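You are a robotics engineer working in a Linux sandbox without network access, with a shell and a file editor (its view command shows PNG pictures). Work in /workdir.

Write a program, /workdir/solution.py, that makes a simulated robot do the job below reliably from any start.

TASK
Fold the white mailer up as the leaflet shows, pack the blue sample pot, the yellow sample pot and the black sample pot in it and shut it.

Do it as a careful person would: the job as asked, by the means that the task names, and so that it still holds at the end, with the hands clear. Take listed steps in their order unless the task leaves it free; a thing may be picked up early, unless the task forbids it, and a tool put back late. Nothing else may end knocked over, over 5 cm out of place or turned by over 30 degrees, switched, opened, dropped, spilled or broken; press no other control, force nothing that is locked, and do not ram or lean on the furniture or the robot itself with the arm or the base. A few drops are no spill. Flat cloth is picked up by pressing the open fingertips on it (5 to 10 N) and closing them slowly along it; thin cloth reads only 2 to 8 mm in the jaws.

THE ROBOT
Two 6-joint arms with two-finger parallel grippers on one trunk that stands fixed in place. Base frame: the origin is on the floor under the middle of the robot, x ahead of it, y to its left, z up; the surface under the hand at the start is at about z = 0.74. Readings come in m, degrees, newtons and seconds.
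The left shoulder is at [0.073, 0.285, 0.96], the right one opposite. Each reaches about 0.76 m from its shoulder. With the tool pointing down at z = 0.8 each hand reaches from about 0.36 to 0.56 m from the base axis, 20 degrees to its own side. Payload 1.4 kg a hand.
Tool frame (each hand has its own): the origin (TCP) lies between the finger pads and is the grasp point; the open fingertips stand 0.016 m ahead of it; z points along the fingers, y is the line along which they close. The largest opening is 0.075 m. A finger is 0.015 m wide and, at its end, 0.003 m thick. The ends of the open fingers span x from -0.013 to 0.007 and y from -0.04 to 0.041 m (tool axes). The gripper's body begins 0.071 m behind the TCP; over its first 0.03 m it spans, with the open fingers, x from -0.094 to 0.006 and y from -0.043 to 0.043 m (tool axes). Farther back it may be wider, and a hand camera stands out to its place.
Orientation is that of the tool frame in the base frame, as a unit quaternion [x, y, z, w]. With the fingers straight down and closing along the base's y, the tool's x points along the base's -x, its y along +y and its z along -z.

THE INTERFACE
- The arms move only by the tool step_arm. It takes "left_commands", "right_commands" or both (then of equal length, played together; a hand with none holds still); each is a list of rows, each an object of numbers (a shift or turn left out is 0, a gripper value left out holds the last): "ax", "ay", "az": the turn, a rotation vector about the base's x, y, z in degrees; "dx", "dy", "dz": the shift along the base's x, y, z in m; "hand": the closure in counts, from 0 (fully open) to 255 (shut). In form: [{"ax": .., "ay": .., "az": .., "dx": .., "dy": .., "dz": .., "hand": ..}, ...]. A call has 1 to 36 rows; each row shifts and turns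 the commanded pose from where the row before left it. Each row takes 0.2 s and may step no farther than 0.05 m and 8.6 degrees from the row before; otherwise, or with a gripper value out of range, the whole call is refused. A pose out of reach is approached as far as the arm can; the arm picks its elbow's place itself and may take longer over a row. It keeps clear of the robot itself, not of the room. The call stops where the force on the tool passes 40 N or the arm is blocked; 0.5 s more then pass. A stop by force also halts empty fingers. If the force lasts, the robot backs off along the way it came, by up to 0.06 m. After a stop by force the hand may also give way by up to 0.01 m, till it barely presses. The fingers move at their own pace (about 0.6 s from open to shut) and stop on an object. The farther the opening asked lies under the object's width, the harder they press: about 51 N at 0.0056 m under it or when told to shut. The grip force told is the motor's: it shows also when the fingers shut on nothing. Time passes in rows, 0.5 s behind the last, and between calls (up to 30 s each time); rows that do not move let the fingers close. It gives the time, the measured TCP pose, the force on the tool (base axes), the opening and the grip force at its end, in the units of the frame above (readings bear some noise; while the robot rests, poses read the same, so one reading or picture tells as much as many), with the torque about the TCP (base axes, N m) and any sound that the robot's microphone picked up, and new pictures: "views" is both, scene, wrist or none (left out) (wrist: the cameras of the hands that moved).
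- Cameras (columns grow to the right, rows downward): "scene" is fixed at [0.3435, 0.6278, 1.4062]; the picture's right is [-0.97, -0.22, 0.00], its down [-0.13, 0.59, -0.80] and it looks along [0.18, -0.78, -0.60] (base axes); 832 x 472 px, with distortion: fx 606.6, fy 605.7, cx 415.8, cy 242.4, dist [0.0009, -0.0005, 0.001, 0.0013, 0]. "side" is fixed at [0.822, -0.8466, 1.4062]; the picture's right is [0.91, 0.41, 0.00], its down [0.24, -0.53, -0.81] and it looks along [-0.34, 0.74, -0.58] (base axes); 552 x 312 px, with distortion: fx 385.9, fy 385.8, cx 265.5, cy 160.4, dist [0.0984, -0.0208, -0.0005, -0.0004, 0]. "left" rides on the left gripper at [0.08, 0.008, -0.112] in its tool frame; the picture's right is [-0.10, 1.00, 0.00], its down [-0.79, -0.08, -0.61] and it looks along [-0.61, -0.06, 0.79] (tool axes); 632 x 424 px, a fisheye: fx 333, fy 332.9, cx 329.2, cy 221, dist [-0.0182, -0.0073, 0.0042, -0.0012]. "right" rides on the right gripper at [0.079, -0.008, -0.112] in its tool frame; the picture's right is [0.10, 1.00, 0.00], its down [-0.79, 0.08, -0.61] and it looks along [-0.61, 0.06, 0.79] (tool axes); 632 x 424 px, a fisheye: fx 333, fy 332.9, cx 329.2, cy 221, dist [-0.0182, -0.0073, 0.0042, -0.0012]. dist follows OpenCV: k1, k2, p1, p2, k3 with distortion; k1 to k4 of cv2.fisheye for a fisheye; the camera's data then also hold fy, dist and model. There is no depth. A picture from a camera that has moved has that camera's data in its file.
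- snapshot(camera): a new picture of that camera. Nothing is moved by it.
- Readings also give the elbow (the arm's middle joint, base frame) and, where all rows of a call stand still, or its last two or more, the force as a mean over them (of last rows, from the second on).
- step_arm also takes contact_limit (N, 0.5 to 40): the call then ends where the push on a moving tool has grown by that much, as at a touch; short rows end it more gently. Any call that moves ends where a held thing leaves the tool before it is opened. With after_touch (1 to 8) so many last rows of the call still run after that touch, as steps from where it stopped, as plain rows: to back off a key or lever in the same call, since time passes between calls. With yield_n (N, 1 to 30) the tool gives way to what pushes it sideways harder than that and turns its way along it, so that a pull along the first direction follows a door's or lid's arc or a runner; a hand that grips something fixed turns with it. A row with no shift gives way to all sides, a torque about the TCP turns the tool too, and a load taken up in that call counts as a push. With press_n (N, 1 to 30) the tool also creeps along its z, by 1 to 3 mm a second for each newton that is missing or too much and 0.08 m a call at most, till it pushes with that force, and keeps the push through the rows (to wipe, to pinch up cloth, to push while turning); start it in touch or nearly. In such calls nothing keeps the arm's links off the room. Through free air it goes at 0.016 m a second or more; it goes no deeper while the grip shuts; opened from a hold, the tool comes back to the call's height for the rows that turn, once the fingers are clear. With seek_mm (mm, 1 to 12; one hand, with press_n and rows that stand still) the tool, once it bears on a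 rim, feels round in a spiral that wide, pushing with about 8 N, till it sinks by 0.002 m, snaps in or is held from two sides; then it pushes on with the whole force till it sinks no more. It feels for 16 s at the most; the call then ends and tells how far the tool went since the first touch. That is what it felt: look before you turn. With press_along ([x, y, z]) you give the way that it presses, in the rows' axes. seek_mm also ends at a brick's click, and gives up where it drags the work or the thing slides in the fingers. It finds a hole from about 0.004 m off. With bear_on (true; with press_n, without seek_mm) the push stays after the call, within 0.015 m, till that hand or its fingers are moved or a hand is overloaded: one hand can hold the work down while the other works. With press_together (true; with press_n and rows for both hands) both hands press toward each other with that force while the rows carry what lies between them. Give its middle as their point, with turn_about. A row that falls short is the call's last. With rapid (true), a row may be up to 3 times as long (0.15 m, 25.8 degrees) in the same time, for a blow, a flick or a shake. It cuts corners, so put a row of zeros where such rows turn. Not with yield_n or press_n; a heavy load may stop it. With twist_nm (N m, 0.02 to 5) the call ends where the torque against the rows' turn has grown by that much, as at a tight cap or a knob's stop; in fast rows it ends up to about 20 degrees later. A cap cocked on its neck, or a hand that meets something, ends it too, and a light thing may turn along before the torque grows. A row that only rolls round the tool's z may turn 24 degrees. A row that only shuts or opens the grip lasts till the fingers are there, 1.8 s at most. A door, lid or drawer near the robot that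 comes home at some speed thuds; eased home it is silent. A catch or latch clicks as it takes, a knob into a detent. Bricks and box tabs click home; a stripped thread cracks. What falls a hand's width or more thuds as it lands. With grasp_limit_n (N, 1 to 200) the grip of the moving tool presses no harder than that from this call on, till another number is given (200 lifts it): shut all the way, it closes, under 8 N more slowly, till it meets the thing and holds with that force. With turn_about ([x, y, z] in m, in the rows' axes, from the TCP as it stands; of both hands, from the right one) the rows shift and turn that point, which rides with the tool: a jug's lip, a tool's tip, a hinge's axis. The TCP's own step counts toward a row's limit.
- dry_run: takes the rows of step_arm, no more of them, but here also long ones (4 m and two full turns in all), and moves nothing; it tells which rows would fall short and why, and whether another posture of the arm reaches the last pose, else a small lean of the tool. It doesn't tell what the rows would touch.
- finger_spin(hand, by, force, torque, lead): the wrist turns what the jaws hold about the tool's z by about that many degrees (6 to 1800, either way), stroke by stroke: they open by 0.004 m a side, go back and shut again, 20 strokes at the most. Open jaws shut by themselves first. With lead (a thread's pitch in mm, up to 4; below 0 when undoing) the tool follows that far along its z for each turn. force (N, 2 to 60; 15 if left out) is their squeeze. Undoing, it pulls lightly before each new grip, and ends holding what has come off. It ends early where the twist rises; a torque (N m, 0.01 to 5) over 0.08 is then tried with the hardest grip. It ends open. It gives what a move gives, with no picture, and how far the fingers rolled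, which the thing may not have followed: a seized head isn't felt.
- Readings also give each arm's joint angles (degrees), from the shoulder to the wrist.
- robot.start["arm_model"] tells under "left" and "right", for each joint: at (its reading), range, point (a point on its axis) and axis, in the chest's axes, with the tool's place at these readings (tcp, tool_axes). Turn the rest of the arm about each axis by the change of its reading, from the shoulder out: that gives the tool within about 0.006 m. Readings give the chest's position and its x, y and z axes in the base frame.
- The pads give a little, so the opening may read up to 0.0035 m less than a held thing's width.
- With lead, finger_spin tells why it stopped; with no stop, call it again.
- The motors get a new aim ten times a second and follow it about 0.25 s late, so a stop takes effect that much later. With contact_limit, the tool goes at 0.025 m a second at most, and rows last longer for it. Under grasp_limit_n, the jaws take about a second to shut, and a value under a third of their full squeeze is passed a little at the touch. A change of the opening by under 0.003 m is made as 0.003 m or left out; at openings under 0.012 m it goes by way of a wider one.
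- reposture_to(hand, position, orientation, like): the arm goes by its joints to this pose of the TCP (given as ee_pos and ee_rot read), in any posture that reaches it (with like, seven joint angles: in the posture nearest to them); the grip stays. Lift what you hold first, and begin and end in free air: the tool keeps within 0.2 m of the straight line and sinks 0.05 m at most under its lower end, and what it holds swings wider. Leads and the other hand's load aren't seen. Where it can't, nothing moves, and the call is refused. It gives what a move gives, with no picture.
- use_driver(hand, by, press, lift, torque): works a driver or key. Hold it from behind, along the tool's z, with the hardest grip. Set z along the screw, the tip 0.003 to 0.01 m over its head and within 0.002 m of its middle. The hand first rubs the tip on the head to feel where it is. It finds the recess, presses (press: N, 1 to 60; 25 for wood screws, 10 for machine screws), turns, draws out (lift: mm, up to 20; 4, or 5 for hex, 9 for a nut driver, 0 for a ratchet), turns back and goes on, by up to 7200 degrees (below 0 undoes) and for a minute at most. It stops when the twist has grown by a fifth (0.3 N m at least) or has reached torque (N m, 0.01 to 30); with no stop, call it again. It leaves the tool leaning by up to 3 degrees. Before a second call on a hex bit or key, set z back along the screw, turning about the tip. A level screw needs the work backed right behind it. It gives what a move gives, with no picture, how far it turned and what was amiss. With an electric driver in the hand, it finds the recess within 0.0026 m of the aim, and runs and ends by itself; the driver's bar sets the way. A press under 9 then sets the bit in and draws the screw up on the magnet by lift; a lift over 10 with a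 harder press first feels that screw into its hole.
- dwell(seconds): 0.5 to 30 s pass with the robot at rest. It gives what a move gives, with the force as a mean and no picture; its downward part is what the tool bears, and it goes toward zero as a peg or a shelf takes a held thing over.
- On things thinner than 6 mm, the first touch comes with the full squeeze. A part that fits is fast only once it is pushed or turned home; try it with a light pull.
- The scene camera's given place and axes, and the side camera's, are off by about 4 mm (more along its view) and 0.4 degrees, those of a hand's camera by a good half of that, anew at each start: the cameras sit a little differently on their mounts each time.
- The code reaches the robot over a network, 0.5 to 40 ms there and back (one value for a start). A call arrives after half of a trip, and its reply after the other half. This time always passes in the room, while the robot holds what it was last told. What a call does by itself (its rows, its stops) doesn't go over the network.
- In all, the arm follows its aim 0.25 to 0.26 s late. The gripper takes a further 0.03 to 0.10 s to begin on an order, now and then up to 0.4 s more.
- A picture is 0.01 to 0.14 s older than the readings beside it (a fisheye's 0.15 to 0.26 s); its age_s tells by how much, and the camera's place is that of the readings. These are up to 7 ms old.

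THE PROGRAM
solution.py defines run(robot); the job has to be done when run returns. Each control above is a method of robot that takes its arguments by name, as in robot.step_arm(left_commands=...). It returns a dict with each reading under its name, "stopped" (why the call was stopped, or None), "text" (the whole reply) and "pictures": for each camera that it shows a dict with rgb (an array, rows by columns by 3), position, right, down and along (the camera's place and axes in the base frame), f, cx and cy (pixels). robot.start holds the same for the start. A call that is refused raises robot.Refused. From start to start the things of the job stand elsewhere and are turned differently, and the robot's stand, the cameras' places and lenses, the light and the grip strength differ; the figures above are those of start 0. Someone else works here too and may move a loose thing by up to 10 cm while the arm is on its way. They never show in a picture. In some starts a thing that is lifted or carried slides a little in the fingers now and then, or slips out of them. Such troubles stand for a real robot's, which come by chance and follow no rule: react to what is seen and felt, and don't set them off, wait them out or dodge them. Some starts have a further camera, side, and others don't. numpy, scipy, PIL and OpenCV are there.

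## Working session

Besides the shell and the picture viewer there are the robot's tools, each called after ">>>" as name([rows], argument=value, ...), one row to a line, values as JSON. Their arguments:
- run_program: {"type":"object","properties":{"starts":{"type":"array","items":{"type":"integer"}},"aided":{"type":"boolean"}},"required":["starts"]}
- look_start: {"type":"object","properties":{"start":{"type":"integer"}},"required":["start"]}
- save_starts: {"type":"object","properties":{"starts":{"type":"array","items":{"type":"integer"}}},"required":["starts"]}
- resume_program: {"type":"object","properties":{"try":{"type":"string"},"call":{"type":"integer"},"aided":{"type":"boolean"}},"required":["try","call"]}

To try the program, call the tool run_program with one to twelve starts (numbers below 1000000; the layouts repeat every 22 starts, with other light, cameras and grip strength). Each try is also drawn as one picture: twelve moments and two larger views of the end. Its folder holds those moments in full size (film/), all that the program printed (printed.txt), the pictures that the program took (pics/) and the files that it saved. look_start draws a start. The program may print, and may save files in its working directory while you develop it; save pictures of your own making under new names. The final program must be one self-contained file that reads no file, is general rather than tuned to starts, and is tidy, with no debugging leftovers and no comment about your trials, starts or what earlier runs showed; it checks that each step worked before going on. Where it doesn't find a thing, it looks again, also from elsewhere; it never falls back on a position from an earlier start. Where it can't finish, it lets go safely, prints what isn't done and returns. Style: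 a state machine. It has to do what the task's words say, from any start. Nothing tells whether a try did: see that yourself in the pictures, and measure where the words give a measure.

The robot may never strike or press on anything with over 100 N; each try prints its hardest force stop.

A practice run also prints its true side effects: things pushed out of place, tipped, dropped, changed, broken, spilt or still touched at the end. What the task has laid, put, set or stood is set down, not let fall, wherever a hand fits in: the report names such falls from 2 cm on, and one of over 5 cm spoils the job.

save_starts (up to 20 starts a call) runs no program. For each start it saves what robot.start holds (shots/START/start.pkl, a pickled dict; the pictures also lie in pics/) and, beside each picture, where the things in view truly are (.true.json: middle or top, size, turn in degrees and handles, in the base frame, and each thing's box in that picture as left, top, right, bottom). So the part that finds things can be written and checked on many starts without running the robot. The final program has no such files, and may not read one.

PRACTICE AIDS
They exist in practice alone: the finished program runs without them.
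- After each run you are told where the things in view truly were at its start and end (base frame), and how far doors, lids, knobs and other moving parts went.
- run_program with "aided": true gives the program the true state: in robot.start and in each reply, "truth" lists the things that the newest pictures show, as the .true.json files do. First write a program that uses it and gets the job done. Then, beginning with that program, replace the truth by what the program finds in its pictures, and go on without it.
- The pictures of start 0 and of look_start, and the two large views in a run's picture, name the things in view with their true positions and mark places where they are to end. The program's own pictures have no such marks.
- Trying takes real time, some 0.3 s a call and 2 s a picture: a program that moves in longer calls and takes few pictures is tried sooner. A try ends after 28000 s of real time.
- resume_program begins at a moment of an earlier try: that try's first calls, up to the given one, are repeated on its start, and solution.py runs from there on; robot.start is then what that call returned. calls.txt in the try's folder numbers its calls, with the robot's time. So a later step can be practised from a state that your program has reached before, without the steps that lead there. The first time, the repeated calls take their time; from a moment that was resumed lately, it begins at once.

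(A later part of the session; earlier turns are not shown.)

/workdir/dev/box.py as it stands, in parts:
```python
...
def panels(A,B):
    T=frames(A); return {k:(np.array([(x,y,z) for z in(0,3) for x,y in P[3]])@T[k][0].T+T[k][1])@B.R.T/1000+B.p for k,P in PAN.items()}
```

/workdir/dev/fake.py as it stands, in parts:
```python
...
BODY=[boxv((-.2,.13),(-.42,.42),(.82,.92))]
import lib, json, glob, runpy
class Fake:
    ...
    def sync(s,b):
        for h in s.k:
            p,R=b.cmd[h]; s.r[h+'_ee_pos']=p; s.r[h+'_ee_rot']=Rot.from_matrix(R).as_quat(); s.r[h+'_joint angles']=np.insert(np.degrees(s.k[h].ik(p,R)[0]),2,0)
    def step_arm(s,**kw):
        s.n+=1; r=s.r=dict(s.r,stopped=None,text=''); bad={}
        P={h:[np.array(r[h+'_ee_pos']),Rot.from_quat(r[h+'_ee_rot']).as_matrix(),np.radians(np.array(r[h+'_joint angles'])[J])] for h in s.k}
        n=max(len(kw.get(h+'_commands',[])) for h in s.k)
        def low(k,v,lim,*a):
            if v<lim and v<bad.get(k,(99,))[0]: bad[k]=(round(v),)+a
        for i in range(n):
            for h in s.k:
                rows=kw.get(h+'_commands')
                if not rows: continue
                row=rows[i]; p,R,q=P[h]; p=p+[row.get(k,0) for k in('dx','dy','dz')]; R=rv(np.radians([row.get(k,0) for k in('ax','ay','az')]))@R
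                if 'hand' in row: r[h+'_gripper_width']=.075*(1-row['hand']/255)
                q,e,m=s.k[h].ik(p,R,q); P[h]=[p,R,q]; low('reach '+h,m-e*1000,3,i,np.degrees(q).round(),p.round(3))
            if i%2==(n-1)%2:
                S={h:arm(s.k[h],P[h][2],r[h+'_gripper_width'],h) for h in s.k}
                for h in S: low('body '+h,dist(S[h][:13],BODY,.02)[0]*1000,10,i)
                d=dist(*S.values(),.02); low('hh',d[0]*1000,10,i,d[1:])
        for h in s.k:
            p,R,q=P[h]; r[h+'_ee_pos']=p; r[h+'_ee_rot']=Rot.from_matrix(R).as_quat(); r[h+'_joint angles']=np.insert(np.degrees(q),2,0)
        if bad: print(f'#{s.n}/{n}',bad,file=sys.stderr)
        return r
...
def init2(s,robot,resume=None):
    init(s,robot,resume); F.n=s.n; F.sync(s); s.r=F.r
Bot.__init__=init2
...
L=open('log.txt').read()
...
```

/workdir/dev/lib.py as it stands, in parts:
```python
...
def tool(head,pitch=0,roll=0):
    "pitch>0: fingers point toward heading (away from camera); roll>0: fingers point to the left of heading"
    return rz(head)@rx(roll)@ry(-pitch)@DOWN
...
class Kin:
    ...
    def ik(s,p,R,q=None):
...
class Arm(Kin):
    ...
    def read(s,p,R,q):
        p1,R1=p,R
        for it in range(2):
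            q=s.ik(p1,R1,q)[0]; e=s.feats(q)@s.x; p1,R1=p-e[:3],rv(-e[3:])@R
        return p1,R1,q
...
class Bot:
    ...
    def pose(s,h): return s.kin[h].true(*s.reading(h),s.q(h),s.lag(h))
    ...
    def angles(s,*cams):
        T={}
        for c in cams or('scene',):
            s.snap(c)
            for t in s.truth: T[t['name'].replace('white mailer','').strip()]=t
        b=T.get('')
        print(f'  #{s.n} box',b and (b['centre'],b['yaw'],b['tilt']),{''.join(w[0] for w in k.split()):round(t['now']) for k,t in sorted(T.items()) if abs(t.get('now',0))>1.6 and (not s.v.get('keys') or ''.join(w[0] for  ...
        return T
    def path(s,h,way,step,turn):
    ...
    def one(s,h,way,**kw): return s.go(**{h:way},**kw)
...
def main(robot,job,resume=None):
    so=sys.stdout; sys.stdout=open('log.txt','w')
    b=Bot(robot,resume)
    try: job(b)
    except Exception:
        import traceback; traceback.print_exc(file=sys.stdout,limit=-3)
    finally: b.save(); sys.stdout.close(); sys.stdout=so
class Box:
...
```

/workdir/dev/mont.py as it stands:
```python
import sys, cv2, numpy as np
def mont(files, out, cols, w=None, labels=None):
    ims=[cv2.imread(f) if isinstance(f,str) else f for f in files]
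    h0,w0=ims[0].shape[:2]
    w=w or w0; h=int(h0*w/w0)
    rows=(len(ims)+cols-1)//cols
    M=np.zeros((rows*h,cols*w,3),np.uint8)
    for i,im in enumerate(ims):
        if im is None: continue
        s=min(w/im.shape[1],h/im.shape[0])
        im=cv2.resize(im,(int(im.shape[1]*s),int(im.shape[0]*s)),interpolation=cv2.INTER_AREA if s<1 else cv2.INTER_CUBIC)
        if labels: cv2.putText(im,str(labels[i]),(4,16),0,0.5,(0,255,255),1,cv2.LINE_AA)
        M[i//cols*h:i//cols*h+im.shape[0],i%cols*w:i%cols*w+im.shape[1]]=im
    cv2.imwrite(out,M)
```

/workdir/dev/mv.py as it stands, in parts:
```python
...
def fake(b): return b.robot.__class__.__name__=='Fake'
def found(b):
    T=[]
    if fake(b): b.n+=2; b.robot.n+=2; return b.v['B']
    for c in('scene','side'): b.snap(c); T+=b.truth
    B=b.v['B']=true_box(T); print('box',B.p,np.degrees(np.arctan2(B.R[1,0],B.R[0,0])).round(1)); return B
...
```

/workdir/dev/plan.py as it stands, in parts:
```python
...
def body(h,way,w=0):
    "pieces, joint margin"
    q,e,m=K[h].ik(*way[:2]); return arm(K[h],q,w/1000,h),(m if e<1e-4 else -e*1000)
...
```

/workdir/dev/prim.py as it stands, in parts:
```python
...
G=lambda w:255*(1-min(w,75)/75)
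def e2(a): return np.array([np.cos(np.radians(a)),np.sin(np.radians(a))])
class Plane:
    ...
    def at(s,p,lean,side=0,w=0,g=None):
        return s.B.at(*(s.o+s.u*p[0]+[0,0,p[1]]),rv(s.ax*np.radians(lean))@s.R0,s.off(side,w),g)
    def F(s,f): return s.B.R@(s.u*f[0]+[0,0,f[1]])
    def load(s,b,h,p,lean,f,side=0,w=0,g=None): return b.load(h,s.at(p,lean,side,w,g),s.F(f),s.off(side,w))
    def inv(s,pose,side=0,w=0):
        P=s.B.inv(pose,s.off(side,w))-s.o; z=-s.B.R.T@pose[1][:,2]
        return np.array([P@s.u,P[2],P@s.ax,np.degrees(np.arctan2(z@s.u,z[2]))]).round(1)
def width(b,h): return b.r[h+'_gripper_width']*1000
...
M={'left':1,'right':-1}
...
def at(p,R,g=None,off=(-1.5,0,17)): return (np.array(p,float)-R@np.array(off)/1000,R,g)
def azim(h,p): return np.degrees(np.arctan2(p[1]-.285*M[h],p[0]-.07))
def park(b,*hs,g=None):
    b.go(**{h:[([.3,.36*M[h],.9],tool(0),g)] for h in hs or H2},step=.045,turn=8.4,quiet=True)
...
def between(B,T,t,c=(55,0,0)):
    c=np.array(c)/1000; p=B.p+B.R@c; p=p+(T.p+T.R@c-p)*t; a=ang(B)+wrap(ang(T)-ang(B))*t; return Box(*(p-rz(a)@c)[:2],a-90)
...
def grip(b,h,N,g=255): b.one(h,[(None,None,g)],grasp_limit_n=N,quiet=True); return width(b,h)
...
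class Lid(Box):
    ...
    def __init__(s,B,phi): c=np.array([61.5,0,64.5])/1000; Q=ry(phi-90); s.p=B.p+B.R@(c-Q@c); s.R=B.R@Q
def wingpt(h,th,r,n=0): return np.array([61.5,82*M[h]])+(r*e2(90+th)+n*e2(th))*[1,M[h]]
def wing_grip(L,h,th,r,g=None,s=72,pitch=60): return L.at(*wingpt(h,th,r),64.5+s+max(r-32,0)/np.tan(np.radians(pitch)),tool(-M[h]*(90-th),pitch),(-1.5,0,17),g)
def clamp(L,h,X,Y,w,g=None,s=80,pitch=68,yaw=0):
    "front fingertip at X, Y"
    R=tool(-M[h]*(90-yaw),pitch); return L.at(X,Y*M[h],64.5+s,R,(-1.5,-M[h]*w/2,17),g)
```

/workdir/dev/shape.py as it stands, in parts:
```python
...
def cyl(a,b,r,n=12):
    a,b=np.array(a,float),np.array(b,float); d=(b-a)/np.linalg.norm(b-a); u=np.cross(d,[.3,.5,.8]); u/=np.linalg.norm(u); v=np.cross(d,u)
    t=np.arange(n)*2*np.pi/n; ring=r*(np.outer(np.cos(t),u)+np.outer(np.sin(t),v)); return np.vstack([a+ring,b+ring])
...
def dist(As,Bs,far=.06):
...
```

```bash
cd /workdir/dev; cat > t.py <<'E'
from plan import *
from prim import *
for x in(.42,.46,.50):
 for y in(0,.06,.12):
  for yaw in(-105,-90,-75):
   B=Box(x,y,yaw); O=[]
   for pitch in(62,72):
    q=None; o=[]
    for phi in(90,70,50,38,30,22,15):
        w=clamp(Lid(B,phi),'right',56,55,7,s=70,pitch=pitch); q,e,m=K['right'].ik(*w[:2],q); o.append(round(m-e*1000))
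    O.append(o[:1]+o[4:])
   print(x,y,yaw,O)
E
python3 t.py
```

```text
0.42 0 -105 [[38, -14, -101, -187], [30, -62, -137, -212]]
0.42 0 -90 [[29, 9, -37, -115], [19, 6, -36, -94]]
0.42 0 -75 [[21, 26, 15, -2], [16, 13, 13, 8]]
0.42 0.06 -105 [[44, 5, -40, -100], [37, -26, -84, -138]]
0.42 0.06 -90 [[33, 11, -13, -77], [24, 6, -26, -75]]
0.42 0.06 -75 [[27, 27, 12, -3], [17, 22, 14, 3]]
0.42 0.12 -105 [[50, 13, 3, -30], [44, 3, -27, -66]]
0.42 0.12 -90 [[37, 16, 4, -27], [29, 10, 1, -37]]
0.42 0.12 -75 [[29, 27, 14, 4], [19, 25, 14, 5]]
0.46 0 -105 [[37, 5, -44, -113], [29, -10, -70, -126]]
0.46 0 -90 [[29, 17, 2, -51], [19, 14, 2, -37]]
0.46 0 -75 [[-8, 25, 24, 9], [-19, 12, 12, 12]]
0.46 0.06 -105 [[42, 11, -3, -55], [36, 3, -35, -80]]
0.46 0.06 -90 [[32, 18, 5, -26], [23, 14, 3, -25]]
0.46 0.06 -75 [[8, 32, 20, 8], [15, 20, 20, 12]]
0.46 0.12 -105 [[48, 18, 8, -1], [42, 9, 1, -28]]
0.46 0.12 -90 [[35, 22, 11, 2], [28, 17, 8, 1]]
0.46 0.12 -75 [[-10, -398, -403, -407], [17, 27, 22, 13]]
0.5 0 -105 [[36, 12, 0, -55], [28, 6, -18, -63]]
0.5 0 -90 [[28, 25, 11, -2], [18, 22, 11, 2]]
0.5 0 -75 [[-29, -316, -324, -333], [-19, 12, 11, 11]]
0.5 0.06 -105 [[41, 17, 6, -15], [34, 10, 1, -32]]
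0.5 0.06 -90 [[31, 25, 13, 3], [22, 21, 11, 3]]
0.5 0.06 -75 [[-33, -333, -334, -343], [-23, -306, -317, -329]]
0.5 0.12 -105 [[46, 23, 13, 5], [40, 15, 7, 1]]
0.5 0.12 -90 [[34, 28, 17, 8], [26, 23, 15, 8]]
0.5 0.12 -75 [[-4, 37, 29, 19], [-28, -323, -330, -341]]
```

```bash
cd /workdir; python3 - <<'E'
s=open('dev/prim.py').read()
s=s[:s.index('def wingpt')]+'''def wingpt(h,th,r,n=0): return np.array([61.5,82*M[h]])+(r*e2(90+th)+n*e2(th))*[1,M[h]]
def wing_grip(L,h,th,r,g=None,s=66,pitch=66): return L.at(*wingpt(h,th,r),64.5+s+max(r-32,0)/np.tan(np.radians(pitch)),tool(-M[h]*(90-th),pitch),(-1.5,0,17),g)
def clamp(L,h,X,Y,w,g=None,s=68,pitch=72):
    "front fingertip at X, Y"
    R=tool(-M[h]*90,pitch); return L.at(X,Y*M[h],64.5+s,R,(-1.5,M[h]*w/2*FS,17),g)
FS=np.sign(tool(-90,72)[:,1]@[-1,0,0])
def pack(b,h,p,B,X,Y):
    R=tool(azim(h,p)); z=lambda p,Z:np.r_[p[:2],.74+Z/1000]; R2=tool(-90*M[h]); w=lambda Z,g=None:B.at(X,Y,Z,R2,(-1.5,0,17),g)
    b.one(h,[at(z(p,70),R,0),at(z(p,7),R)+(.012,)],quiet=True); b.one(h,[(None,None,255)]*2,grasp_limit_n=20)
    b.one(h,[at(z(p,110),R),w(110)],quiet=True); b.one(h,[w(45),w(9.5)+(.008,)]); b.one(h,[(None,None,G(52))]*2+[w(110)],grasp_limit_n=200,quiet=True)
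def hold_lid(b,h,B):
    b.one(h,[clamp(B,h,61.5-15,175,30,G(30),s=90),clamp(B,h,61.5-15,145,30),clamp(B,h,61.5-15,64,30)+(.02,)],quiet=True); grip(b,h,30); print('held',width(b,h))
def crease_wing(b,h,B,to=108,look='side'):
    b.one(h,[wing_grip(B,h,0,100,G(28)),wing_grip(B,h,0,32)+(.02,)],quiet=True); grip(b,h,20)
    b.one(h,[wing_grip(B,h,a,32) for a in np.linspace(0,to,9)[1:]],turn=6); b.angles(look)
    b.one(h,[wing_grip(B,h,a,32) for a in np.linspace(to,56,4)[1:]]+[wing_grip(B,h,56,32,G(24)),(None,),wing_grip(B,h,56,90)],grasp_limit_n=200,quiet=True); b.angles(look)
def flatten_wing(b,h,B,look='side',r=38):
    def w(th,W,N,n=1.5):
        X,Y=wingpt(h,th,r,n); f=-N*np.r_[e2(th)*[1,M[h]],0]
        return b.load(h,clamp(B,h,X,Y*M[h],W,G(W)),B.R@f)
    b.one(h,[clamp(B,h,35,165,64,G(64)),clamp(B,h,32,120,64)],quiet=True)
    b.one(h,[w(*a) for a in((56,64,0),(72,64,.5),(90,62,1.5),(108,56,2),(125,44,2))],step=.008); b.angles(look)
    b.one(h,[w(140,28,1),w(152,20,0),w(162,14,0),(None,)],step=.006); b.angles(look)
    b.one(h,[w(176,4,0)[:2]+(255,),(None,)],step=.006,grasp_limit_n=10); b.angles(look)
'''
open('dev/prim.py','w').write(s)
E
cat > solution.py <<'E'
import sys; sys.path.insert(0,'/workdir/dev')
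from prim import *
def run(robot): main(robot,job,resume=('073_start4',385))
def job(b):
    B=b.v['B']=Box(.382,.026,-88); b.v['keys']='l tf llw rlw'.split()
    pack(b,'left',(.575,.373),B,-10,46); park(b,'left')
    pack(b,'right',(.455,-.353),B,6,0); pack(b,'right',(.363,-.425),B,-10,-46); park(b,'right'); b.angles('scene'); B=found(b)
    hold_lid(b,'right',B); b.angles('side'); crease_wing(b,'left',B); flatten_wing(b,'left',B)
E
python3 dev/fake.py 4
```

```text
calls 421 ok#386/16 {'reach left': (-31, 9, array([-9., 82.,  6., 88., 90.,  3.]), array([0.573, 0.375, 0.827]))}
#387/2 {'reach left': (-22, 1, array([-9., 89.,  6., 84., 90.,  3.]), array([0.573, 0.375, 0.764]))}
#388/18 {'reach left': (-35, 3, array([-9., 78.,  6., 88., 90.,  3.]), array([0.573, 0.375, 0.867]))}
```

```bash
cd /workdir; python3 - <<'E'
s=open('dev/prim.py').read()
s=s.replace("R=tool(azim(h,p)); z=lambda p,Z:np.r_[p[:2],.74+Z/1000]; R2=tool(-90*M[h]);","R=tool(azim(h,p),15); z=lambda p,Z:np.r_[p[:2],.74+Z/1000]; R2=tool(-90*M[h],15);")
open('dev/prim.py','w').write(s)
E
python3 dev/fake.py 4
```

```text
calls 421 ok
```

>>> resume_program(try="073_start4", call=385, aided=true)

```text
start 4: the program ran to its end; ended at 651 s after 21 calls; force stops 0; side effects: sample box left dust is still touched; picture: runs/074_start4/film.png
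truly, at the start (base frame, m): white mailer middle [0.427, -0.021, 0.741], turned -105.0 degrees; blue sample pot middle [0.575, 0.373, 0.752], turned 164.0 degrees; white mailer inside top [0.431, -0.022, 0.743], turned -105.0 degrees; yellow sample pot middle [0.455, -0.353, 0.752], turned 140.0 degrees; black sample pot middle [0.515, -0.263, 0.752], turned 137.0 degrees; white mailer right inner wall middle [0.377, -0.209, 0.741], turned to 0.0 degrees (shut 90.0, open 0.0); white mailer right wall top middle [0.386, -0.176, 0.741], turned to 0.0 degrees (shut 90.0, open 0.0); white mailer left front ear middle [0.369, 0.116, 0.741], turned to -0.0 degrees (shut 90.0, open 0.0); white mailer right outer wall middle [0.395, -0.142, 0.741], turned to 0.0 degrees (shut 90.0, open 0.0); white mailer right front ear middle [0.308, -0.111, 0.741], turned to -0.0 degrees (shut 90.0, open 0.0); white mailer front wall middle [0.338, 0.003, 0.741], turned to 0.0 degrees (shut 90.0, open 0.0); white mailer right back ear middle [0.486, -0.158, 0.741], turned to 0.0 degrees (shut 90.0, open 0.0); white mailer left outer wall middle [0.459, 0.1, 0.741], turned to 0.0 degrees (shut 90.0, open 0.0); white mailer left wall top middle [0.468, 0.133, 0.741], turned to 0.0 degrees (shut 90.0, open 0.0); white mailer left inner wall middle [0.477, 0.166, 0.741], turned to 0.0 degrees (shut 90.0, open 0.0); white mailer back wall middle [0.517, -0.045, 0.741], turned to -0.0 degrees (shut 90.0, open 0.0)
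truly, at the end (base frame, m): white mailer middle [0.269, 0.074, 0.741], turned -16.0 degrees; blue sample pot middle [0.382, 0.131, 0.752], turned 27.0 degrees; white mailer inside top [0.27, 0.077, 0.743], turned -16.0 degrees; yellow sample pot middle [0.394, 0.028, 0.752], turned -119.0 degrees; black sample pot middle [0.385, -0.014, 0.752], turned -134.0 degrees; white mailer right wall top middle [0.356, 0.049, 0.805], turned to 84.9 degrees (shut 90.0, open 0.0); white mailer right outer wall middle [0.359, 0.048, 0.773], turned to 89.6 degrees (shut 90.0, open 0.0); white mailer right inner wall middle [0.352, 0.05, 0.774], turned to 94.4 degrees (shut 90.0, open 0.0); white mailer right lid wing middle [0.387, 0.106, 0.866], turned to 1.0 degrees (shut 90.0, open 0.0); white mailer right back ear middle [0.365, 0.082, 0.772], turned to 89.5 degrees (shut 90.0, open 0.0); white mailer front wall middle [0.252, 0.014, 0.773], turned to 89.9 degrees (shut 90.0, open 0.0); white mailer lid middle [0.286, 0.135, 0.864], turned to -1.2 degrees (shut 90.0, open 0.0); white mailer left lid wing middle [0.186, 0.146, 0.866], turned to 44.5 degrees (shut 90.0, open 0.0); white mailer tuck flap middle [0.281, 0.119, 0.945], turned to 43.8 degrees (shut 90.0, open 0.0); white mailer back wall middle [0.285, 0.133, 0.773], turned to 89.5 degrees (shut 90.0, open 0.0); white mailer left wall top middle [0.182, 0.098, 0.804], turned to 85.5 degrees (shut 90.0, open 0.0)
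truly, parts that move: white mailer right inner wall turns from 90 (shut) to 0 (open) degrees: 0 at the start, 0 to 94.6 on the way, 94.4 at the end; white mailer right wall top turns from 90 (shut) to 0 (open) degrees: 0 at the start, 0 to 85.9 on the way, 84.9 at the end; white mailer left front ear turns from 90 (shut) to 0 (open) degrees: -0 at the start, -0 to 89.8 on the way, 89.5 at the end; white mailer right outer wall turns from 90 (shut) to 0 (open) degrees: 0 at the start, 0 to 90.4 on the way, 89.6 at the end; white mailer right front ear turns from 90 (shut) to 0 (open) degrees: -0 at the start, -0 to 90 on the way, 89.5 at the end; white mailer front wall turns from 90 (shut) to 0 (open) degrees: 0 at the start, 0 to 89.9 on the way, 89.9 at the end; white mailer right back ear turns from 90 (shut) to 0 (open) degrees: 0 at the start, 0 to 90 on the way, 89.5 at the end; white mailer left outer wall turns from 90 (shut) to 0 (open) degrees: 0 at the start, 0 to 90.3 on the way, 89.6 at the end
```

```bash
cd /workdir; python3 dev/v.py -k side -c 4 -w 320 -s="-8:"
```

```text
/workdir/runs/074_start4
#387 l (207 340 10) e=(1 -1 2) F=(3 -0 0) w=41.4
#389 l (-9 44 14) e=(1 -1 3) F=(-0 0 1) w=41.4
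#393 r (61 -382 11) e=(0 -0 2) F=(2 -0 1) w=41.4
#395 r (12 7 22) e=(5 5 10) F=(1 -0 2) w=41.4
#398 r (-33 -451 10) e=(0 -1 2) F=(-1 1 1) w=41.4
#400 r (-3 -38 21) e=(6 5 10) F=(2 -1 4) w=41.4
  #403 box ([0.269, 0.074, 0.741], -16.0, 0) {'llw': 45, 'tf': 44}
box [0.269 0.074 0.74 ] 74.3
#406 r (-118 -169 150) e=(-192 -99 12) F=(-4 9 -1) w=30.3 right hand out of reach, approached as far as the arm can: row 14 (row 14: joint 4 at its end (1 is 
['right hand out of reach, approached as far as the arm can: row 14 (row 14: joint 4 at its end (1 is at the shoulder); short by 0.009 m and 3.0 degrees)']
Traceback (most recent call last):
  File "/workdir/dev/prim.py", line 191, in hold_lid
    b.one(h,[clamp(B,h,61.5-15,175,30,G(30),s=90),clamp(B,h,61.5-15,145,30),clamp(B,h,61.5-15,64,30)+(.02,)],quiet=True); grip(b,h,30); print('held',width(b,h))
    ~~~~~^^^^^^^^^^^^^^^^^^^^^^^^^^^^^^^^^^^^^^^^^^^^^^^^^^^^^^^^^^^^^^^^^^^^^^^^^^^^^^^^^^^^^^^^^^^^^^^^^^^^^^^^^^^^^^^
  File "/workdir/dev/lib.py", line 158, in one
    def one(s,h,way,**kw): return s.go(**{h:way},**kw)
                                  ~~~~^^^^^^^^^^^^^^^^
  File "/workdir/dev/lib.py", line 149, in go
    if 'out of reach' in s.r['text']: print(extra); raise Halt('reach')
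                                                    ^^^^^^^^^^^^^^^^^^^
lib.Halt: reach
```

View /workdir/dev/m1.png

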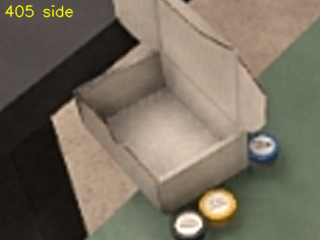

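```bash
cd /workdir; python3 - <<'E'
s=open('dev/fake.py').read()
s=s.replace("import lib, json, glob, runpy","import lib, json, glob, runpy, box")
s=s.replace("                d=dist(*S.values(),.02)","""                v=s.b.v
                if v.get('A') is not None:
                    for k,Pn in box.panels(v['A'],v['B']).items():
                        for h in S:
                            if h+'_commands' in kw:
                                d=dist(S[h],[Pn],.004)
                                if d[1] is not None: hit.setdefault(h[0]+':'+k,[i,set()])[1].add(d[1])
                d=dist(*S.values(),.02)""")
s=s.replace("bad={}","bad={}; hit={}")
s=s.replace("        if bad: print","        if hit: print(f'#{s.n}/{n}',*[f'{k}@{v[0]}{sorted(v[1])}' for k,v in hit.items()],file=sys.stderr)\n        if bad: print")
s=s.replace("F.n=s.n; F.sync(s)","F.n=s.n; F.b=s; F.sync(s)")
open('dev/fake.py','w').write(s)
s=open('dev/prim.py').read()
s=s.replace("b.one(h,[at(z(p,110),R),w(110)],quiet=True); b.one(h,[w(45),w(9.5)+(.008,)]); b.one(h,[(None,None,G(52))]*2+[w(110)],grasp_limit_n=200,quiet=True)",
"via=B.at(-30,230*M[h],100,R2,(-1.5,0,17))\n    b.one(h,[at(z(p,70),R),via,w(95)],quiet=True); b.one(h,[w(45),w(9.5)+(.008,)]); b.one(h,[(None,None,G(52))]*2+[w(95),via],grasp_limit_n=200,quiet=True)")
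s+="TRAY=dict(fw=90,bw=90,lfe=90,rfe=90,lbe=90,rbe=90,low=90,row=90,lwt=90,rwt=90,liw=90,riw=90)\n"
open('dev/prim.py','w').write(s)
E
sed -i "s/b.v\['keys'\]='l tf llw rlw'.split()/&; b.v['A']=dict(TRAY,tf=50)/" solution.py; python3 dev/fake.py 4
```

```text
calls 421 ok#388/24 l:tf@21[8]
#389/7 l:tf@0[8, 12] l:l@6[12]
#390/12 l:fw@1[6] l:l@1[12] l:tf@1[8, 12]
#394/25 r:tf@20[8]
#395/7 r:tf@0[8, 9]
#396/13 r:tf@0[7, 8, 9]
#399/26 r:tf@23[8]
#400/7 r:tf@0[8, 12]
#401/12 r:fw@1[1] r:tf@1[7, 8, 12]
#407/1 r:l@0[4] r:rlw@0[5]
#410/1 l:llw@0[0]
#411/24 l:llw@1[0]
#418/5 l:l@2[0] l:tf@2[1] l:llw@2[1]
#420/2 l:l@1[0] l:tf@1[5] l:llw@1[1]
```

```bash
cd /workdir/dev; cat > t.py <<'E'
from plan import *
from prim import *
B=Box(.40,0,-90); PN=panels(dict(TRAY,tf=0),B); PN.pop('base')
def pot(X,Y): return cyl(B.p+B.R@[X/1e3,Y/1e3,.003],B.p+B.R@[X/1e3,Y/1e3,.027],.0215)
def clr(h,X,Y,hd,p,others):
    best=(99,)
    for Z in(10,60,95):
        S,m=body(h,B.at(X,Y,Z,tool(hd,p),(-1.5,0,17)),52); names=list(PN)+['pot']*len(others)
        d=dist(S[:14],list(PN.values())+[pot(*o) for o in others],.02)
        best=min(best,(round(d[0]*1000),Z,d[1],d[2] and names[d[2]],round(m)))
    return best
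for h,X,Y,oth in(('left',0,44,[]),('right',0,-44,[(0,44),(0,0)]),('right',15,0,[(-5,44)]),('right',-5,-42,[(-5,44),(20,0)])):
    print(h,X,Y)
    for hd in(30,45,60,75):
        print('  ',hd,[clr(h,X,Y,-hd*M[h],p,oth) for p in(15,22,30)])
E
python3 t.py
```

```text
left 0 44
   30 [(0, 10, 12, 'tf', 62), (0, 10, 8, 'l', 67), (0, 10, 2, 'lwt', 57)]
   45 [(0, 10, 12, 'tf', 62), (0, 10, 8, 'l', 67), (0, 10, 6, 0, 57)]
   60 [(0, 10, 12, 'tf', 61), (0, 10, 8, 'l', 68), (0, 10, 6, 0, 59)]
   75 [(0, 10, 12, 'tf', 58), (0, 10, 3, 'l', 68), (0, 10, 1, 'liw', 63)]
right 0 -44
   30 [(0, 10, 12, 'tf', 62), (0, 10, 8, 'l', 67), (0, 10, 6, 'rwt', 57)]
   45 [(0, 10, 12, 'tf', 62), (0, 10, 8, 'l', 67), (0, 10, 2, 0, 57)]
   60 [(0, 10, 12, 'tf', 61), (0, 10, 8, 'l', 68), (0, 10, 2, 0, 59)]
   75 [(0, 10, 12, 'tf', 58), (0, 10, 7, 'l', 68), (0, 10, 5, 'riw', 63)]
right 15 0
   30 [(0, 10, 8, 'l', 56), (0, 10, 8, 'l', 69), (0, 10, 8, 'l', 68)]
   45 [(0, 10, 8, 'l', 56), (0, 10, 8, 'l', 69), (0, 10, 8, 'l', 68)]
   60 [(0, 10, 8, 'l', 55), (0, 10, 7, 'l', 67), (0, 10, 7, 'l', 70)]
   75 [(0, 10, 7, 'l', 52), (0, 10, 7, 'l', 63), (0, 10, 7, 'l', 70)]
right -5 -42
   30 [(0, 10, 12, 'tf', 63), (0, 10, 8, 'l', 66), (0, 10, 6, 'rwt', 56)]
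   45 [(0, 10, 12, 'tf', 63), (0, 10, 8, 'l', 66), (0, 10, 1, 0, 56)]
   60 [(0, 10, 12, 'tf', 62), (0, 10, 7, 'l', 68), (0, 10, 1, 0, 58)]
   75 [(0, 10, 12, 'tf', 59), (0, 10, 12, 'tf', 69), (0, 10, 2, 0, 62)]
```

```bash
cd /workdir/dev; cat > t.py <<'E'
from plan import *
from prim import *
from scipy.optimize import minimize
import sys
B=Box(.38,0,-90); PN=panels(dict(TRAY,tf=0),B); PN={k:PN[k] for k in 'fw bw l tf liw riw lwt rwt llw rlw'.split()}
V=[np.array([ConvexHull(P).equations]) for P in PN.values()]
def sd(S):
    "signed clearance by separating directions of the tray"
    out=[]
    for P in S[:14]:
        Q=(P-B.p)@B.R*1000; E=np.vstack([Q[i]+(Q[j]-Q[i])*t for i in range(len(Q)) for j in range(i) for t in(0,)]) if 0 else Q
        def cut(z):
            lo=Q[Q[:,2]<=z]; hi=Q[Q[:,2]>z]
            if not len(lo): return lo
            if not len(hi): return lo
            t=(z-lo[:,None,2])/(hi[None,:,2]-lo[:,None,2]); return np.vstack([lo,(lo[:,None]+t[...,None]*(hi[None]-lo[:,None])).reshape(-1,3)])
        a=cut(68); c=cut(245)
        if len(a): out+=[a[:,0].min()+60,84.8-np.abs(a[:,1]).max()]
        if len(c) and np.abs(c[:,1]).min()<140: out.append(60-c[:,0].max())
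    return min(out)
def f(x,h,Y):
    X,hd,p,ro=x; S,m=body(h,B.at(X,Y,18,tool(hd,p,ro),(-1.5,0,10)),49)
    return -sd(S)+max(0,10-m)+max(0,abs(ro)-RO)*3+max(0,abs(X)-35)
for RO in(0,8,14):
  for Y in(0,25,44):
    R=[minimize(f,x0,('left',Y),method='Nelder-Mead',options=dict(maxfev=250,initial_simplex=np.array(x0)+np.vstack([np.zeros(4),np.diag([10,20,10,5])]))) for x0 in([10,0,40,0],[0,-60,20,0],[0,-110,0,0])]
    print(RO,Y,[(round(-r.fun),r.x.round().tolist()) for r in R])
E
time python3 t.py
```

```text
0 0 [(18, [-3.0, 0.0, 31.0, 0.0]), (-2, [-1.0, -62.0, 31.0, -0.0]), (-7, [-22.0, -90.0, 1.0, 0.0])]
0 25 [(14, [-3.0, 5.0, 31.0, 0.0]), (-3, [-1.0, -57.0, 31.0, -0.0]), (-8, [0.0, -116.0, -3.0, 0.0])]
0 44 [(0, [-2.0, 12.0, 31.0, 0.0]), (-8, [-11.0, -71.0, 28.0, 0.0]), (-9, [-8.0, -109.0, -1.0, 0.0])]
8 0 [(17, [-2.0, -0.0, 31.0, 6.0]), (3, [9.0, -72.0, 31.0, 8.0]), (1, [-4.0, -93.0, 7.0, 8.0])]
8 25 [(17, [-5.0, 2.0, 30.0, 4.0]), (2, [10.0, -69.0, 31.0, 8.0]), (-2, [3.0, -101.0, 1.0, 8.0])]
8 44 [(2, [-5.0, 24.0, 31.0, 3.0]), (-1, [5.0, -66.0, 24.0, 8.0]), (-1, [-6.0, -92.0, 6.0, 8.0])]
14 0 [(18, [-2.0, 0.0, 31.0, 2.0]), (7, [18.0, -79.0, 30.0, 14.0]), (7, [9.0, -90.0, 9.0, 14.0])]
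14 25 [(17, [-5.0, 2.0, 30.0, 4.0]), (7, [19.0, -75.0, 30.0, 14.0]), (6, [8.0, -90.0, 3.0, 14.0])]
14 44 [(2, [-5.0, 24.0, 31.0, 3.0]), (5, [15.0, -73.0, 23.0, 14.0]), (5, [7.0, -90.0, 2.0, 14.0])]
real	0m14.159s
user	0m14.096s
sys	0m0.046s
```

```bash
cd /workdir; cat > solution.py <<'E'
import sys; sys.path.insert(0,'/workdir/dev')
from prim import *
def run(robot): main(robot,job,resume=('073_start4',385))
def job(b):
    B=b.v['B']=Box(.382,.026,-88); b.v['keys']='l tf llw rlw'.split(); b.v['A']=dict(TRAY,tf=50)
    hold_lid(b,'right',B); b.angles('side'); crease_wing(b,'left',B); flatten_wing(b,'left',B)
E
python3 dev/fake.py 4
```

```text
calls 401 ok#387/1 r:l@0[4] r:rlw@0[5]
#390/1 l:llw@0[0]
#391/24 l:llw@1[0]
#398/5 l:l@2[0] l:tf@2[1] l:llw@2[1]
#400/2 l:l@1[0] l:tf@1[5] l:llw@1[1]
```

>>> resume_program(try="073_start4", call=385, aided=true)

```text
start 4: the program ran to its end; ended at 626 s after 16 calls; force stops 0; side effects: sample box lid is still touched; sample box right dust is still touched; sample box left dust is still touched; picture: runs/075_start4/film.png
truly, at the start (base frame, m): white mailer middle [0.427, -0.021, 0.741], turned -105.0 degrees; blue sample pot middle [0.575, 0.373, 0.752], turned 164.0 degrees; white mailer inside top [0.431, -0.022, 0.743], turned -105.0 degrees; yellow sample pot middle [0.455, -0.353, 0.752], turned 140.0 degrees; black sample pot middle [0.515, -0.263, 0.752], turned 137.0 degrees; white mailer right inner wall middle [0.377, -0.209, 0.741], turned to 0.0 degrees (shut 90.0, open 0.0); white mailer right wall top middle [0.386, -0.176, 0.741], turned to 0.0 degrees (shut 90.0, open 0.0); white mailer left front ear middle [0.369, 0.116, 0.741], turned to -0.0 degrees (shut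 90.0, open 0.0); white mailer right outer wall middle [0.395, -0.142, 0.741], turned to 0.0 degrees (shut 90.0, open 0.0); white mailer right front ear middle [0.308, -0.111, 0.741], turned to -0.0 degrees (shut 90.0, open 0.0); white mailer front wall middle [0.338, 0.003, 0.741], turned to 0.0 degrees (shut 90.0, open 0.0); white mailer right back ear middle [0.486, -0.158, 0.741], turned to 0.0 degrees (shut 90.0, open 0.0); white mailer left outer wall middle [0.459, 0.1, 0.741], turned to 0.0 degrees (shut 90.0, open 0.0); white mailer left wall top middle [0.468, 0.133, 0.741], turned to 0.0 degrees (shut 90.0, open 0.0); white mailer left inner wall middle [0.477, 0.166, 0.741], turned to 0.0 degrees (shut 90.0, open 0.0); white mailer back wall middle [0.517, -0.045, 0.741], turned to -0.0 degrees (shut 90.0, open 0.0)
truly, at the end (base frame, m): white mailer middle [0.383, 0.025, 0.742], turned -88.0 degrees; blue sample pot middle [0.575, 0.373, 0.752], turned 164.0 degrees; white mailer inside top [0.387, 0.025, 0.743], turned -88.0 degrees; yellow sample pot middle [0.455, -0.353, 0.752], turned 140.0 degrees; black sample pot middle [0.363, -0.425, 0.752], turned 110.0 degrees; white mailer left lid wing middle [0.441, 0.085, 0.865], turned to 172.0 degrees (shut 90.0, open 0.0); white mailer right lid wing middle [0.448, -0.079, 0.865], turned to 0.8 degrees (shut 90.0, open 0.0); white mailer lid middle [0.446, 0.027, 0.864], turned to -0.2 degrees (shut 90.0, open 0.0); white mailer left wall top middle [0.381, 0.115, 0.805], turned to 86.7 degrees (shut 90.0, open 0.0); white mailer right wall top middle [0.386, -0.065, 0.805], turned to 85.3 degrees (shut 90.0, open 0.0); white mailer tuck flap middle [0.427, 0.026, 0.945], turned to 43.8 degrees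 (shut 90.0, open 0.0); white mailer right back ear middle [0.42, -0.064, 0.772], turned to 89.5 degrees (shut 90.0, open 0.0); white mailer left inner wall middle [0.381, 0.111, 0.774], turned to 92.6 degrees (shut 90.0, open 0.0); white mailer right inner wall middle [0.386, -0.062, 0.774], turned to 94.1 degrees (shut 90.0, open 0.0); white mailer left outer wall middle [0.381, 0.118, 0.773], turned to 89.6 degrees (shut 90.0, open 0.0); white mailer right outer wall middle [0.386, -0.069, 0.773], turned to 89.6 degrees (shut 90.0, open 0.0)
truly, parts that move: white mailer right inner wall turns from 90 (shut) to 0 (open) degrees: 0 at the start, 0 to 94.1 on the way, 94.1 at the end; white mailer right wall top turns from 90 (shut) to 0 (open) degrees: 0 at the start, 0 to 85.3 on the way, 85.3 at the end; white mailer left front ear turns from 90 (shut) to 0 (open) degrees: -0 at the start, -0 to -0 on the way, -0 at the end; white mailer right outer wall turns from 90 (shut) to 0 (open) degrees: 0 at the start, 0 to 89.6 on the way, 89.6 at the end; white mailer right front ear turns from 90 (shut) to 0 (open) degrees: -0 at the start, -0 to -0 on the way, -0 at the end; white mailer front wall turns from 90 (shut) to 0 (open) degrees: 0 at the start, 0 to 89.9 on the way, 89.9 at the end; white mailer right back ear turns from 90 (shut) to 0 (open) degrees: 0 at the start, 0 to 89.5 on the way, 89.5 at the end; white mailer left outer wall turns from 90 (shut) to 0 (open) degrees: 0 at the start, 0 to 89.6 on the way, 89.6 at the end
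```

```bash
cd /workdir; python3 dev/v.py -k side -c 3 -w 400 -s="-6:"
```

```text
/workdir/runs/075_start4
held 2.6
  #388 box ([0.382, 0.027, 0.742], -88.0, 0) {'tf': 44}
#391 l (31 71 131) e=(0 -1 -1) F=(-2 6 1) w=2.6
  #392 box ([0.382, 0.027, 0.742], -89.0, 0) {'llw': 107, 'tf': 44}
  #394 box ([0.383, 0.027, 0.742], -89.0, 0) {'llw': 53, 'tf': 44}
#396 l (56 64 132) e=(-0 3 -5) F=(1 2 -1) w=44.0
  #397 box ([0.383, 0.026, 0.742], -89.0, 0) {'llw': 122, 'tf': 44}
#398 l (59 55 131) e=(3 6 -3) F=(-4 1 -0) w=14.4
  #399 box ([0.383, 0.026, 0.742], -89.0, 0) {'llw': 157, 'tf': 44}
#400 l (62 52 131) e=(2 5 -2) F=(-2 3 -1) w=5.9
  #401 box ([0.383, 0.025, 0.742], -88.0, 0) {'llw': 172, 'tf': 44}
```

View /workdir/dev/m1.png

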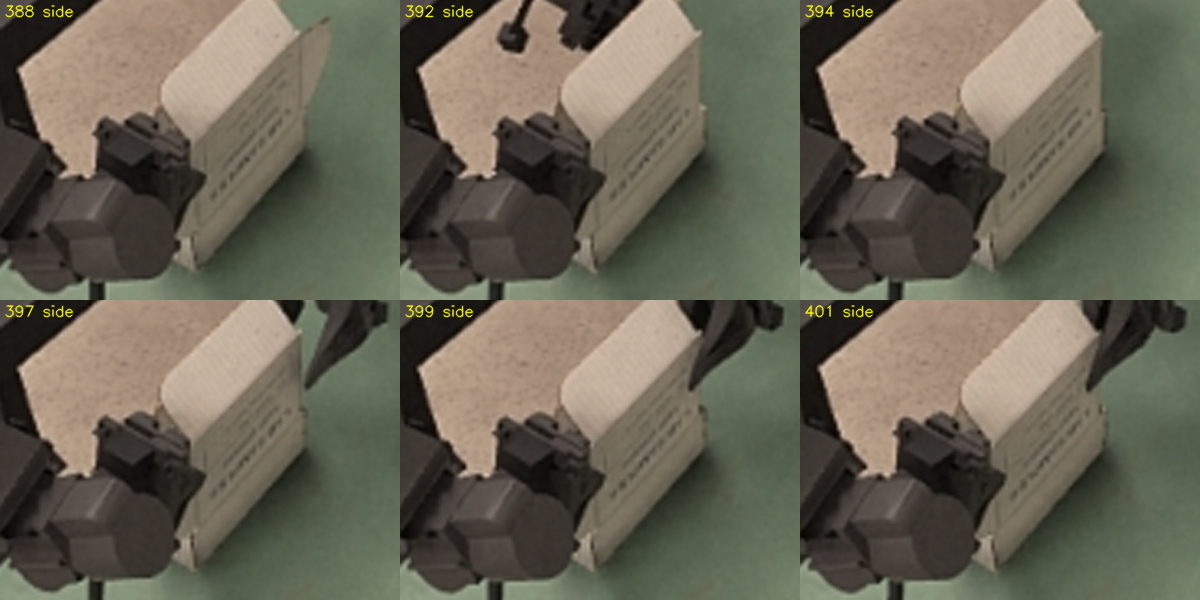

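```bash
cd /workdir; cat >> dev/prim.py <<'E'
def leave_lid(b,h,L,w=16):
    b.one(h,[clamp(L,h,63-w,44,w,G(w)),(None,),clamp(L,h,63-w,110,w)+(.015,),clamp(L,h,63-w,175,w,s=85)],grasp_limit_n=200,quiet=True)
def carried(b,h,rel):
    "the frame that rides with the hand"
    p,R=b.pose(h); F=Box(0,0,0); F.R=R@rel[1]; F.p=p+R@rel[0]; return F
def riding(b,h,F):
    p,R=b.pose(h); return R.T@(F.p-p),R.T@F.R
def placed(rel,F): R=F.R@rel[1].T; return F.p-R@rel[0],R
def tuckpt(th,r,n=4): return np.array([61.5,184])+r*e2(90+th)+n*e2(th)
def tuck(b,B,rel,look='side',r=33,Y=-15):
    def show():
        L=carried(b,'right',rel); p=L.inv(b.pose('left'),(-1.5,0,17)); d=p[::2]-[61.5,184]; R=B.R.T@L.R
        print('tip',p,'th',round(np.degrees(np.arctan2(-d[0],d[1])-np.arcsin(-4/np.linalg.norm(d)))),'r',np.linalg.norm(d).round(),'phi',round(90+np.degrees(np.arctan2(R[0,2],R[2,2]))),end=''); b.angles(look)
    def both(phi,th,pitch,N,r=r,n=4):
        L=Lid(B,phi); X,Z=tuckpt(th,r,n); P=L.p+L.R@np.array([X,Y,Z])/1000; F=-N*L.R@np.array([e2(th)[0],0,e2(th)[1]])
        w=placed(rel,L); Fh=-(F@B.R[:,0])*B.R[:,0]
        return b.load('left',at(P,B.R@tool(0,pitch),255),F),b.load('right',w,Fh,w[1].T@(P-w[0])*1000)
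    def go(*a,**k):
        W=[both(*x) for x in a]; b.go(left=[w[0] for w in W],right=[w[1] for w in W],step=.012,**k); show()
    b.one('left',[B.at(-70,140,170,tool(0,15),(-1.5,0,17),255),both(32,40,15,0,r,30)[0],both(32,40,15,0)[0]],quiet=True)
    go((32,60,20,1.5),(32,80,30,3),(32,95,40,4))
    go((32,112,48,4.5))
    go((27,112,48,4.5),(22,110,48,4.5))
    go((21,98,48,1),(20,95,48,0,r-5,15))
E
cat > solution.py <<'E'
import sys; sys.path.insert(0,'/workdir/dev')
from prim import *
def run(robot): main(robot,job,resume=('075_start4',401))
def job(b):
    B=b.v['B']; h='right'; b.v['A']=dict(TRAY,tf=44,llw=172)
    b.one(h,[clamp(B,h,61.5-14,64,28,G(28)),(None,),clamp(B,h,61.5-14,160,28)],grasp_limit_n=200,quiet=True)
    crease_wing(b,h,B); flatten_wing(b,h,B); grip(b,h,40); b.v['A']=dict(TRAY,tf=44,llw=95,rlw=172)
    leave_lid(b,'left',B,30); b.angles('scene')
    rel=b.v['rel']=riding(b,h,B); T=Box(.44,.05,-78); b.v['A']=None
    b.one(h,[placed(rel,between(B,T,t,(0,0,0))) for t in(.33,.67,1)],step=.012); b.angles('side'); B=b.v['B']=T
    for ps in((80,70,62),(55,48),(40,32)):
        b.one(h,[placed(rel,Lid(B,p)) for p in ps],turn=4); b.angles('side')
    b.v['A']=dict(TRAY,tf=100,llw=90,rlw=172,l=60)
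    tuck(b,B,rel)
E
python3 dev/fake.py 4
```

```text
calls 435 ok#404/1 r:rlw@0[0]
#405/24 r:rlw@1[5]
#412/5 r:l@0[4, 5] r:tf@0[5] r:rlw@0[5]
#414/2 r:l@1[4] r:tf@1[1] r:rlw@1[5]
#416/1 r:l@0[4] r:tf@0[1] r:rlw@0[5]
#417/10 l:l@1[0] l:tf@1[1] l:llw@1[4, 5]
#417/10 {'reach left': (3, 9, array([ -11.,   36.,   96.,   74.,   20., -115.]), array([0.422, 0.223, 0.893]))}
#428/6 r:l@1[4, 5] r:tf@1[0, 1] r:rlw@1[4, 5] l:tf@3[0, 4] l:l@5[4]
#430/2 l:l@1[0] r:l@1[5] l:tf@1[0] r:tf@1[0] r:rlw@1[5]
#432/2 l:l@1[0] l:tf@1[0] r:tf@1[0] r:row@1[2] r:rwt@1[2] r:riw@1[2]
#434/4 r:l@1[5] l:tf@1[0] r:tf@1[1] r:rlw@1[4, 5]
```

```bash
cd /workdir; sed -i 's/clamp(L,h,63-w,175,w,s=85)\]/clamp(L,h,63-w,150,w,s=85,pitch=55)]/' dev/prim.py; python3 dev/fake.py 4 2>&1 | grep -v "@"
```

```text
calls 435 ok
```

>>> resume_program(try="075_start4", call=401, aided=true)

```text
start 4: the program ran to its end; ended at 671 s after 34 calls; force stops 0; side effects: sample box lid is still touched; sample box flap is still touched; sample box right dust is still touched; picture: runs/076_start4/film.png
truly, at the start (base frame, m): white mailer middle [0.427, -0.021, 0.741], turned -105.0 degrees; blue sample pot middle [0.575, 0.373, 0.752], turned 164.0 degrees; white mailer inside top [0.431, -0.022, 0.743], turned -105.0 degrees; yellow sample pot middle [0.455, -0.353, 0.752], turned 140.0 degrees; black sample pot middle [0.515, -0.263, 0.752], turned 137.0 degrees; white mailer right inner wall middle [0.377, -0.209, 0.741], turned to 0.0 degrees (shut 90.0, open 0.0); white mailer right wall top middle [0.386, -0.176, 0.741], turned to 0.0 degrees (shut 90.0, open 0.0); white mailer left front ear middle [0.369, 0.116, 0.741], turned to -0.0 degrees (shut 90.0, open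 0.0); white mailer right outer wall middle [0.395, -0.142, 0.741], turned to 0.0 degrees (shut 90.0, open 0.0); white mailer right front ear middle [0.308, -0.111, 0.741], turned to -0.0 degrees (shut 90.0, open 0.0); white mailer front wall middle [0.338, 0.003, 0.741], turned to 0.0 degrees (shut 90.0, open 0.0); white mailer right back ear middle [0.486, -0.158, 0.741], turned to 0.0 degrees (shut 90.0, open 0.0); white mailer left outer wall middle [0.459, 0.1, 0.741], turned to 0.0 degrees (shut 90.0, open 0.0); white mailer left wall top middle [0.468, 0.133, 0.741], turned to 0.0 degrees (shut 90.0, open 0.0); white mailer left inner wall middle [0.477, 0.166, 0.741], turned to 0.0 degrees (shut 90.0, open 0.0); white mailer back wall middle [0.517, -0.045, 0.741], turned to -0.0 degrees (shut 90.0, open 0.0)
truly, at the end (base frame, m): white mailer middle [0.45, 0.055, 0.743], turned -82.0 degrees; blue sample pot middle [0.575, 0.373, 0.752], turned 164.0 degrees; yellow sample pot middle [0.455, -0.353, 0.752], turned 140.0 degrees; black sample pot middle [0.363, -0.425, 0.752], turned 110.0 degrees; white mailer right lid wing middle [0.46, -0.005, 0.822], turned to 172.0 degrees (shut 90.0, open 0.0); white mailer tuck flap middle [0.377, 0.043, 0.826], turned to 60.4 degrees (shut 90.0, open 0.0); white mailer right wall top middle [0.463, -0.036, 0.805], turned to 85.3 degrees (shut 90.0, open 0.0); white mailer right inner wall middle [0.462, -0.032, 0.774], turned to 94.1 degrees (shut 90.0, open 0.0); white mailer right outer wall middle [0.463, -0.039, 0.773], turned to 89.6 degrees (shut 90.0, open 0.0); white mailer lid middle [0.454, 0.054, 0.826], turned to 69.9 degrees (shut 90.0, open 0.0); white mailer front wall middle [0.389, 0.046, 0.774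], turned to 89.9 degrees (shut 90.0, open 0.0); white mailer right back ear middle [0.496, -0.031, 0.771], turned to 89.6 degrees (shut 90.0, open 0.0); white mailer back wall middle [0.511, 0.062, 0.775], turned to 91.2 degrees (shut 90.0, open 0.0); white mailer left lid wing middle [0.435, 0.129, 0.806], turned to 103.3 degrees (shut 90.0, open 0.0); white mailer left wall top middle [0.438, 0.143, 0.808], turned to 86.7 degrees (shut 90.0, open 0.0); white mailer left inner wall middle [0.439, 0.14, 0.777], turned to 92.7 degrees (shut 90.0, open 0.0)
truly, parts that move: white mailer right inner wall turns from 90 (shut) to 0 (open) degrees: 0 at the start, 0 to 94.1 on the way, 94.1 at the end; white mailer right wall top turns from 90 (shut) to 0 (open) degrees: 0 at the start, 0 to 85.3 on the way, 85.3 at the end; white mailer left front ear turns from 90 (shut) to 0 (open) degrees: -0 at the start, -0 to -0 on the way, -0 at the end; white mailer right outer wall turns from 90 (shut) to 0 (open) degrees: 0 at the start, 0 to 89.6 on the way, 89.6 at the end; white mailer right front ear turns from 90 (shut) to 0 (open) degrees: -0 at the start, -0 to 89.5 on the way, 89.5 at the end; white mailer front wall turns from 90 (shut) to 0 (open) degrees: 0 at the start, 0 to 89.9 on the way, 89.9 at the end; white mailer right back ear turns from 90 (shut) to 0 (open) degrees: 0 at the start, 0 to 89.6 on the way, 89.6 at the end; white mailer left outer wall turns from 90 (shut) to 0 (open) degrees: 0 at the start, 0 to 89.6 on the way, 89.6 at the end
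```

```bash
cd /workdir; python3 dev/v.py -k side -c 4 -w 320 -s="-8:"
```

```text
/workdir/runs/076_start4
#405 r (32 -79 134) e=(1 -6 1) F=(-1 -6 -0) w=2.6
  #406 box ([0.38, 0.019, 0.742], -89.0, 0) {'llw': 172, 'rlw': 108, 'tf': 44}
  #408 box ([0.384, 0.018, 0.742], -86.0, 0) {'llw': 172, 'rlw': 54, 'tf': 44}
#410 r (54 -61 134) e=(-2 -2 -4) F=(2 -3 1) w=44.0
  #411 box ([0.386, 0.016, 0.742], -84.0, 0) {'llw': 172, 'rlw': 128, 'tf': 44}
#412 r (61 -56 134) e=(5 -8 -0) F=(-2 -3 0) w=12.9
  #413 box ([0.384, 0.019, 0.742], -86.0, 0) {'llw': 172, 'rlw': 163, 'tf': 44}
#414 r (63 -51 134) e=(3 -6 -1) F=(-2 -3 0) w=8.1
  #415 box ([0.384, 0.019, 0.742], -86.0, 0) {'llw': 172, 'rlw': 172, 'tf': 44}
  #418 box ([0.381, 0.031, 0.743], -90.0, 1) {'llw': 104, 'rlw': 172, 'tf': 44}
#419 r (124 -14 134) e=(1 -2 -0) F=(-10 1 1) w=6.3
  #420 box ([0.438, 0.05, 0.743], -80.0, 1) {'llw': 104, 'rlw': 172, 'tf': 44}
#421 r (24 -43 127) e=(-0 1 3) F=(4 -1 -0) w=6.3
  #422 box ([0.438, 0.055, 0.744], -80.0, 1) {'llw': 103, 'l': 25, 'rlw': 172, 'tf': 44}
#423 r (12 -44 118) e=(1 1 4) F=(-3 0 2) w=6.3
  #424 box ([0.44, 0.057, 0.745], -80.0, 2) {'llw': 103, 'l': 40, 'rlw': 172, 'tf': 44}
#425 r (1 -41 104) e=(2 3 6) F=(0 -1 0) w=6.3
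  #426 box ([0.441, 0.059, 0.745], -79.0, 2) {'llw': 103, 'l': 56, 'rlw': 172, 'tf': 44}
#428 l (-60 -14 100) e=(-12 -0 -2) F=(-5 3 2) w=0.0 r (0 -41 101) e=(17 -6 12) F=(3 -0 0) w=6.3
tip [ 23.5 -16.6 185.3] th 94 r 38.0 phi 30  #429 box ([0.443, 0.057, 0.743], -80.0, 1) {'llw': 103, 'l': 58, 'rlw': 172, 'tf': 83}
#430 l (-53 -13 96) e=(-17 2 -8) F=(-4 -1 2) w=0.0 r (2 -42 101) e=(23 -9 14) F=(5 -0 0) w=6.3
tip [ 23.1 -15.7 178.5] th 104 r 39.0 phi 30  #431 box ([0.446, 0.056, 0.742], -81.0, 0) {'llw': 103, 'l': 59, 'rlw': 172, 'tf': 93}
#432 l (-51 -19 87) e=(-13 -2 -2) F=(-5 1 4) w=0.0 r (-0 -44 92) e=(25 -11 16) F=(2 1 3) w=6.3
tip [ 31.5 -20.7 180. ] th 105 r 30.0 phi 21  #433 box ([0.45, 0.055, 0.744], -82.0, 1) {'llw': 103, 'l': 68, 'rlw': 172, 'tf': 93}
#434 l (-68 -18 84) e=(3 -3 0) F=(2 -2 -3) w=0.0 r (-1 -44 89) e=(5 -0 5) F=(-0 0 -1) w=6.3
tip [ 28.4 -19.7 197.4] th 74 r 36.0 phi 19  #435 box ([0.45, 0.055, 0.743], -82.0, 1) {'llw': 103, 'l': 70, 'rlw': 172, 'tf': 60}
```

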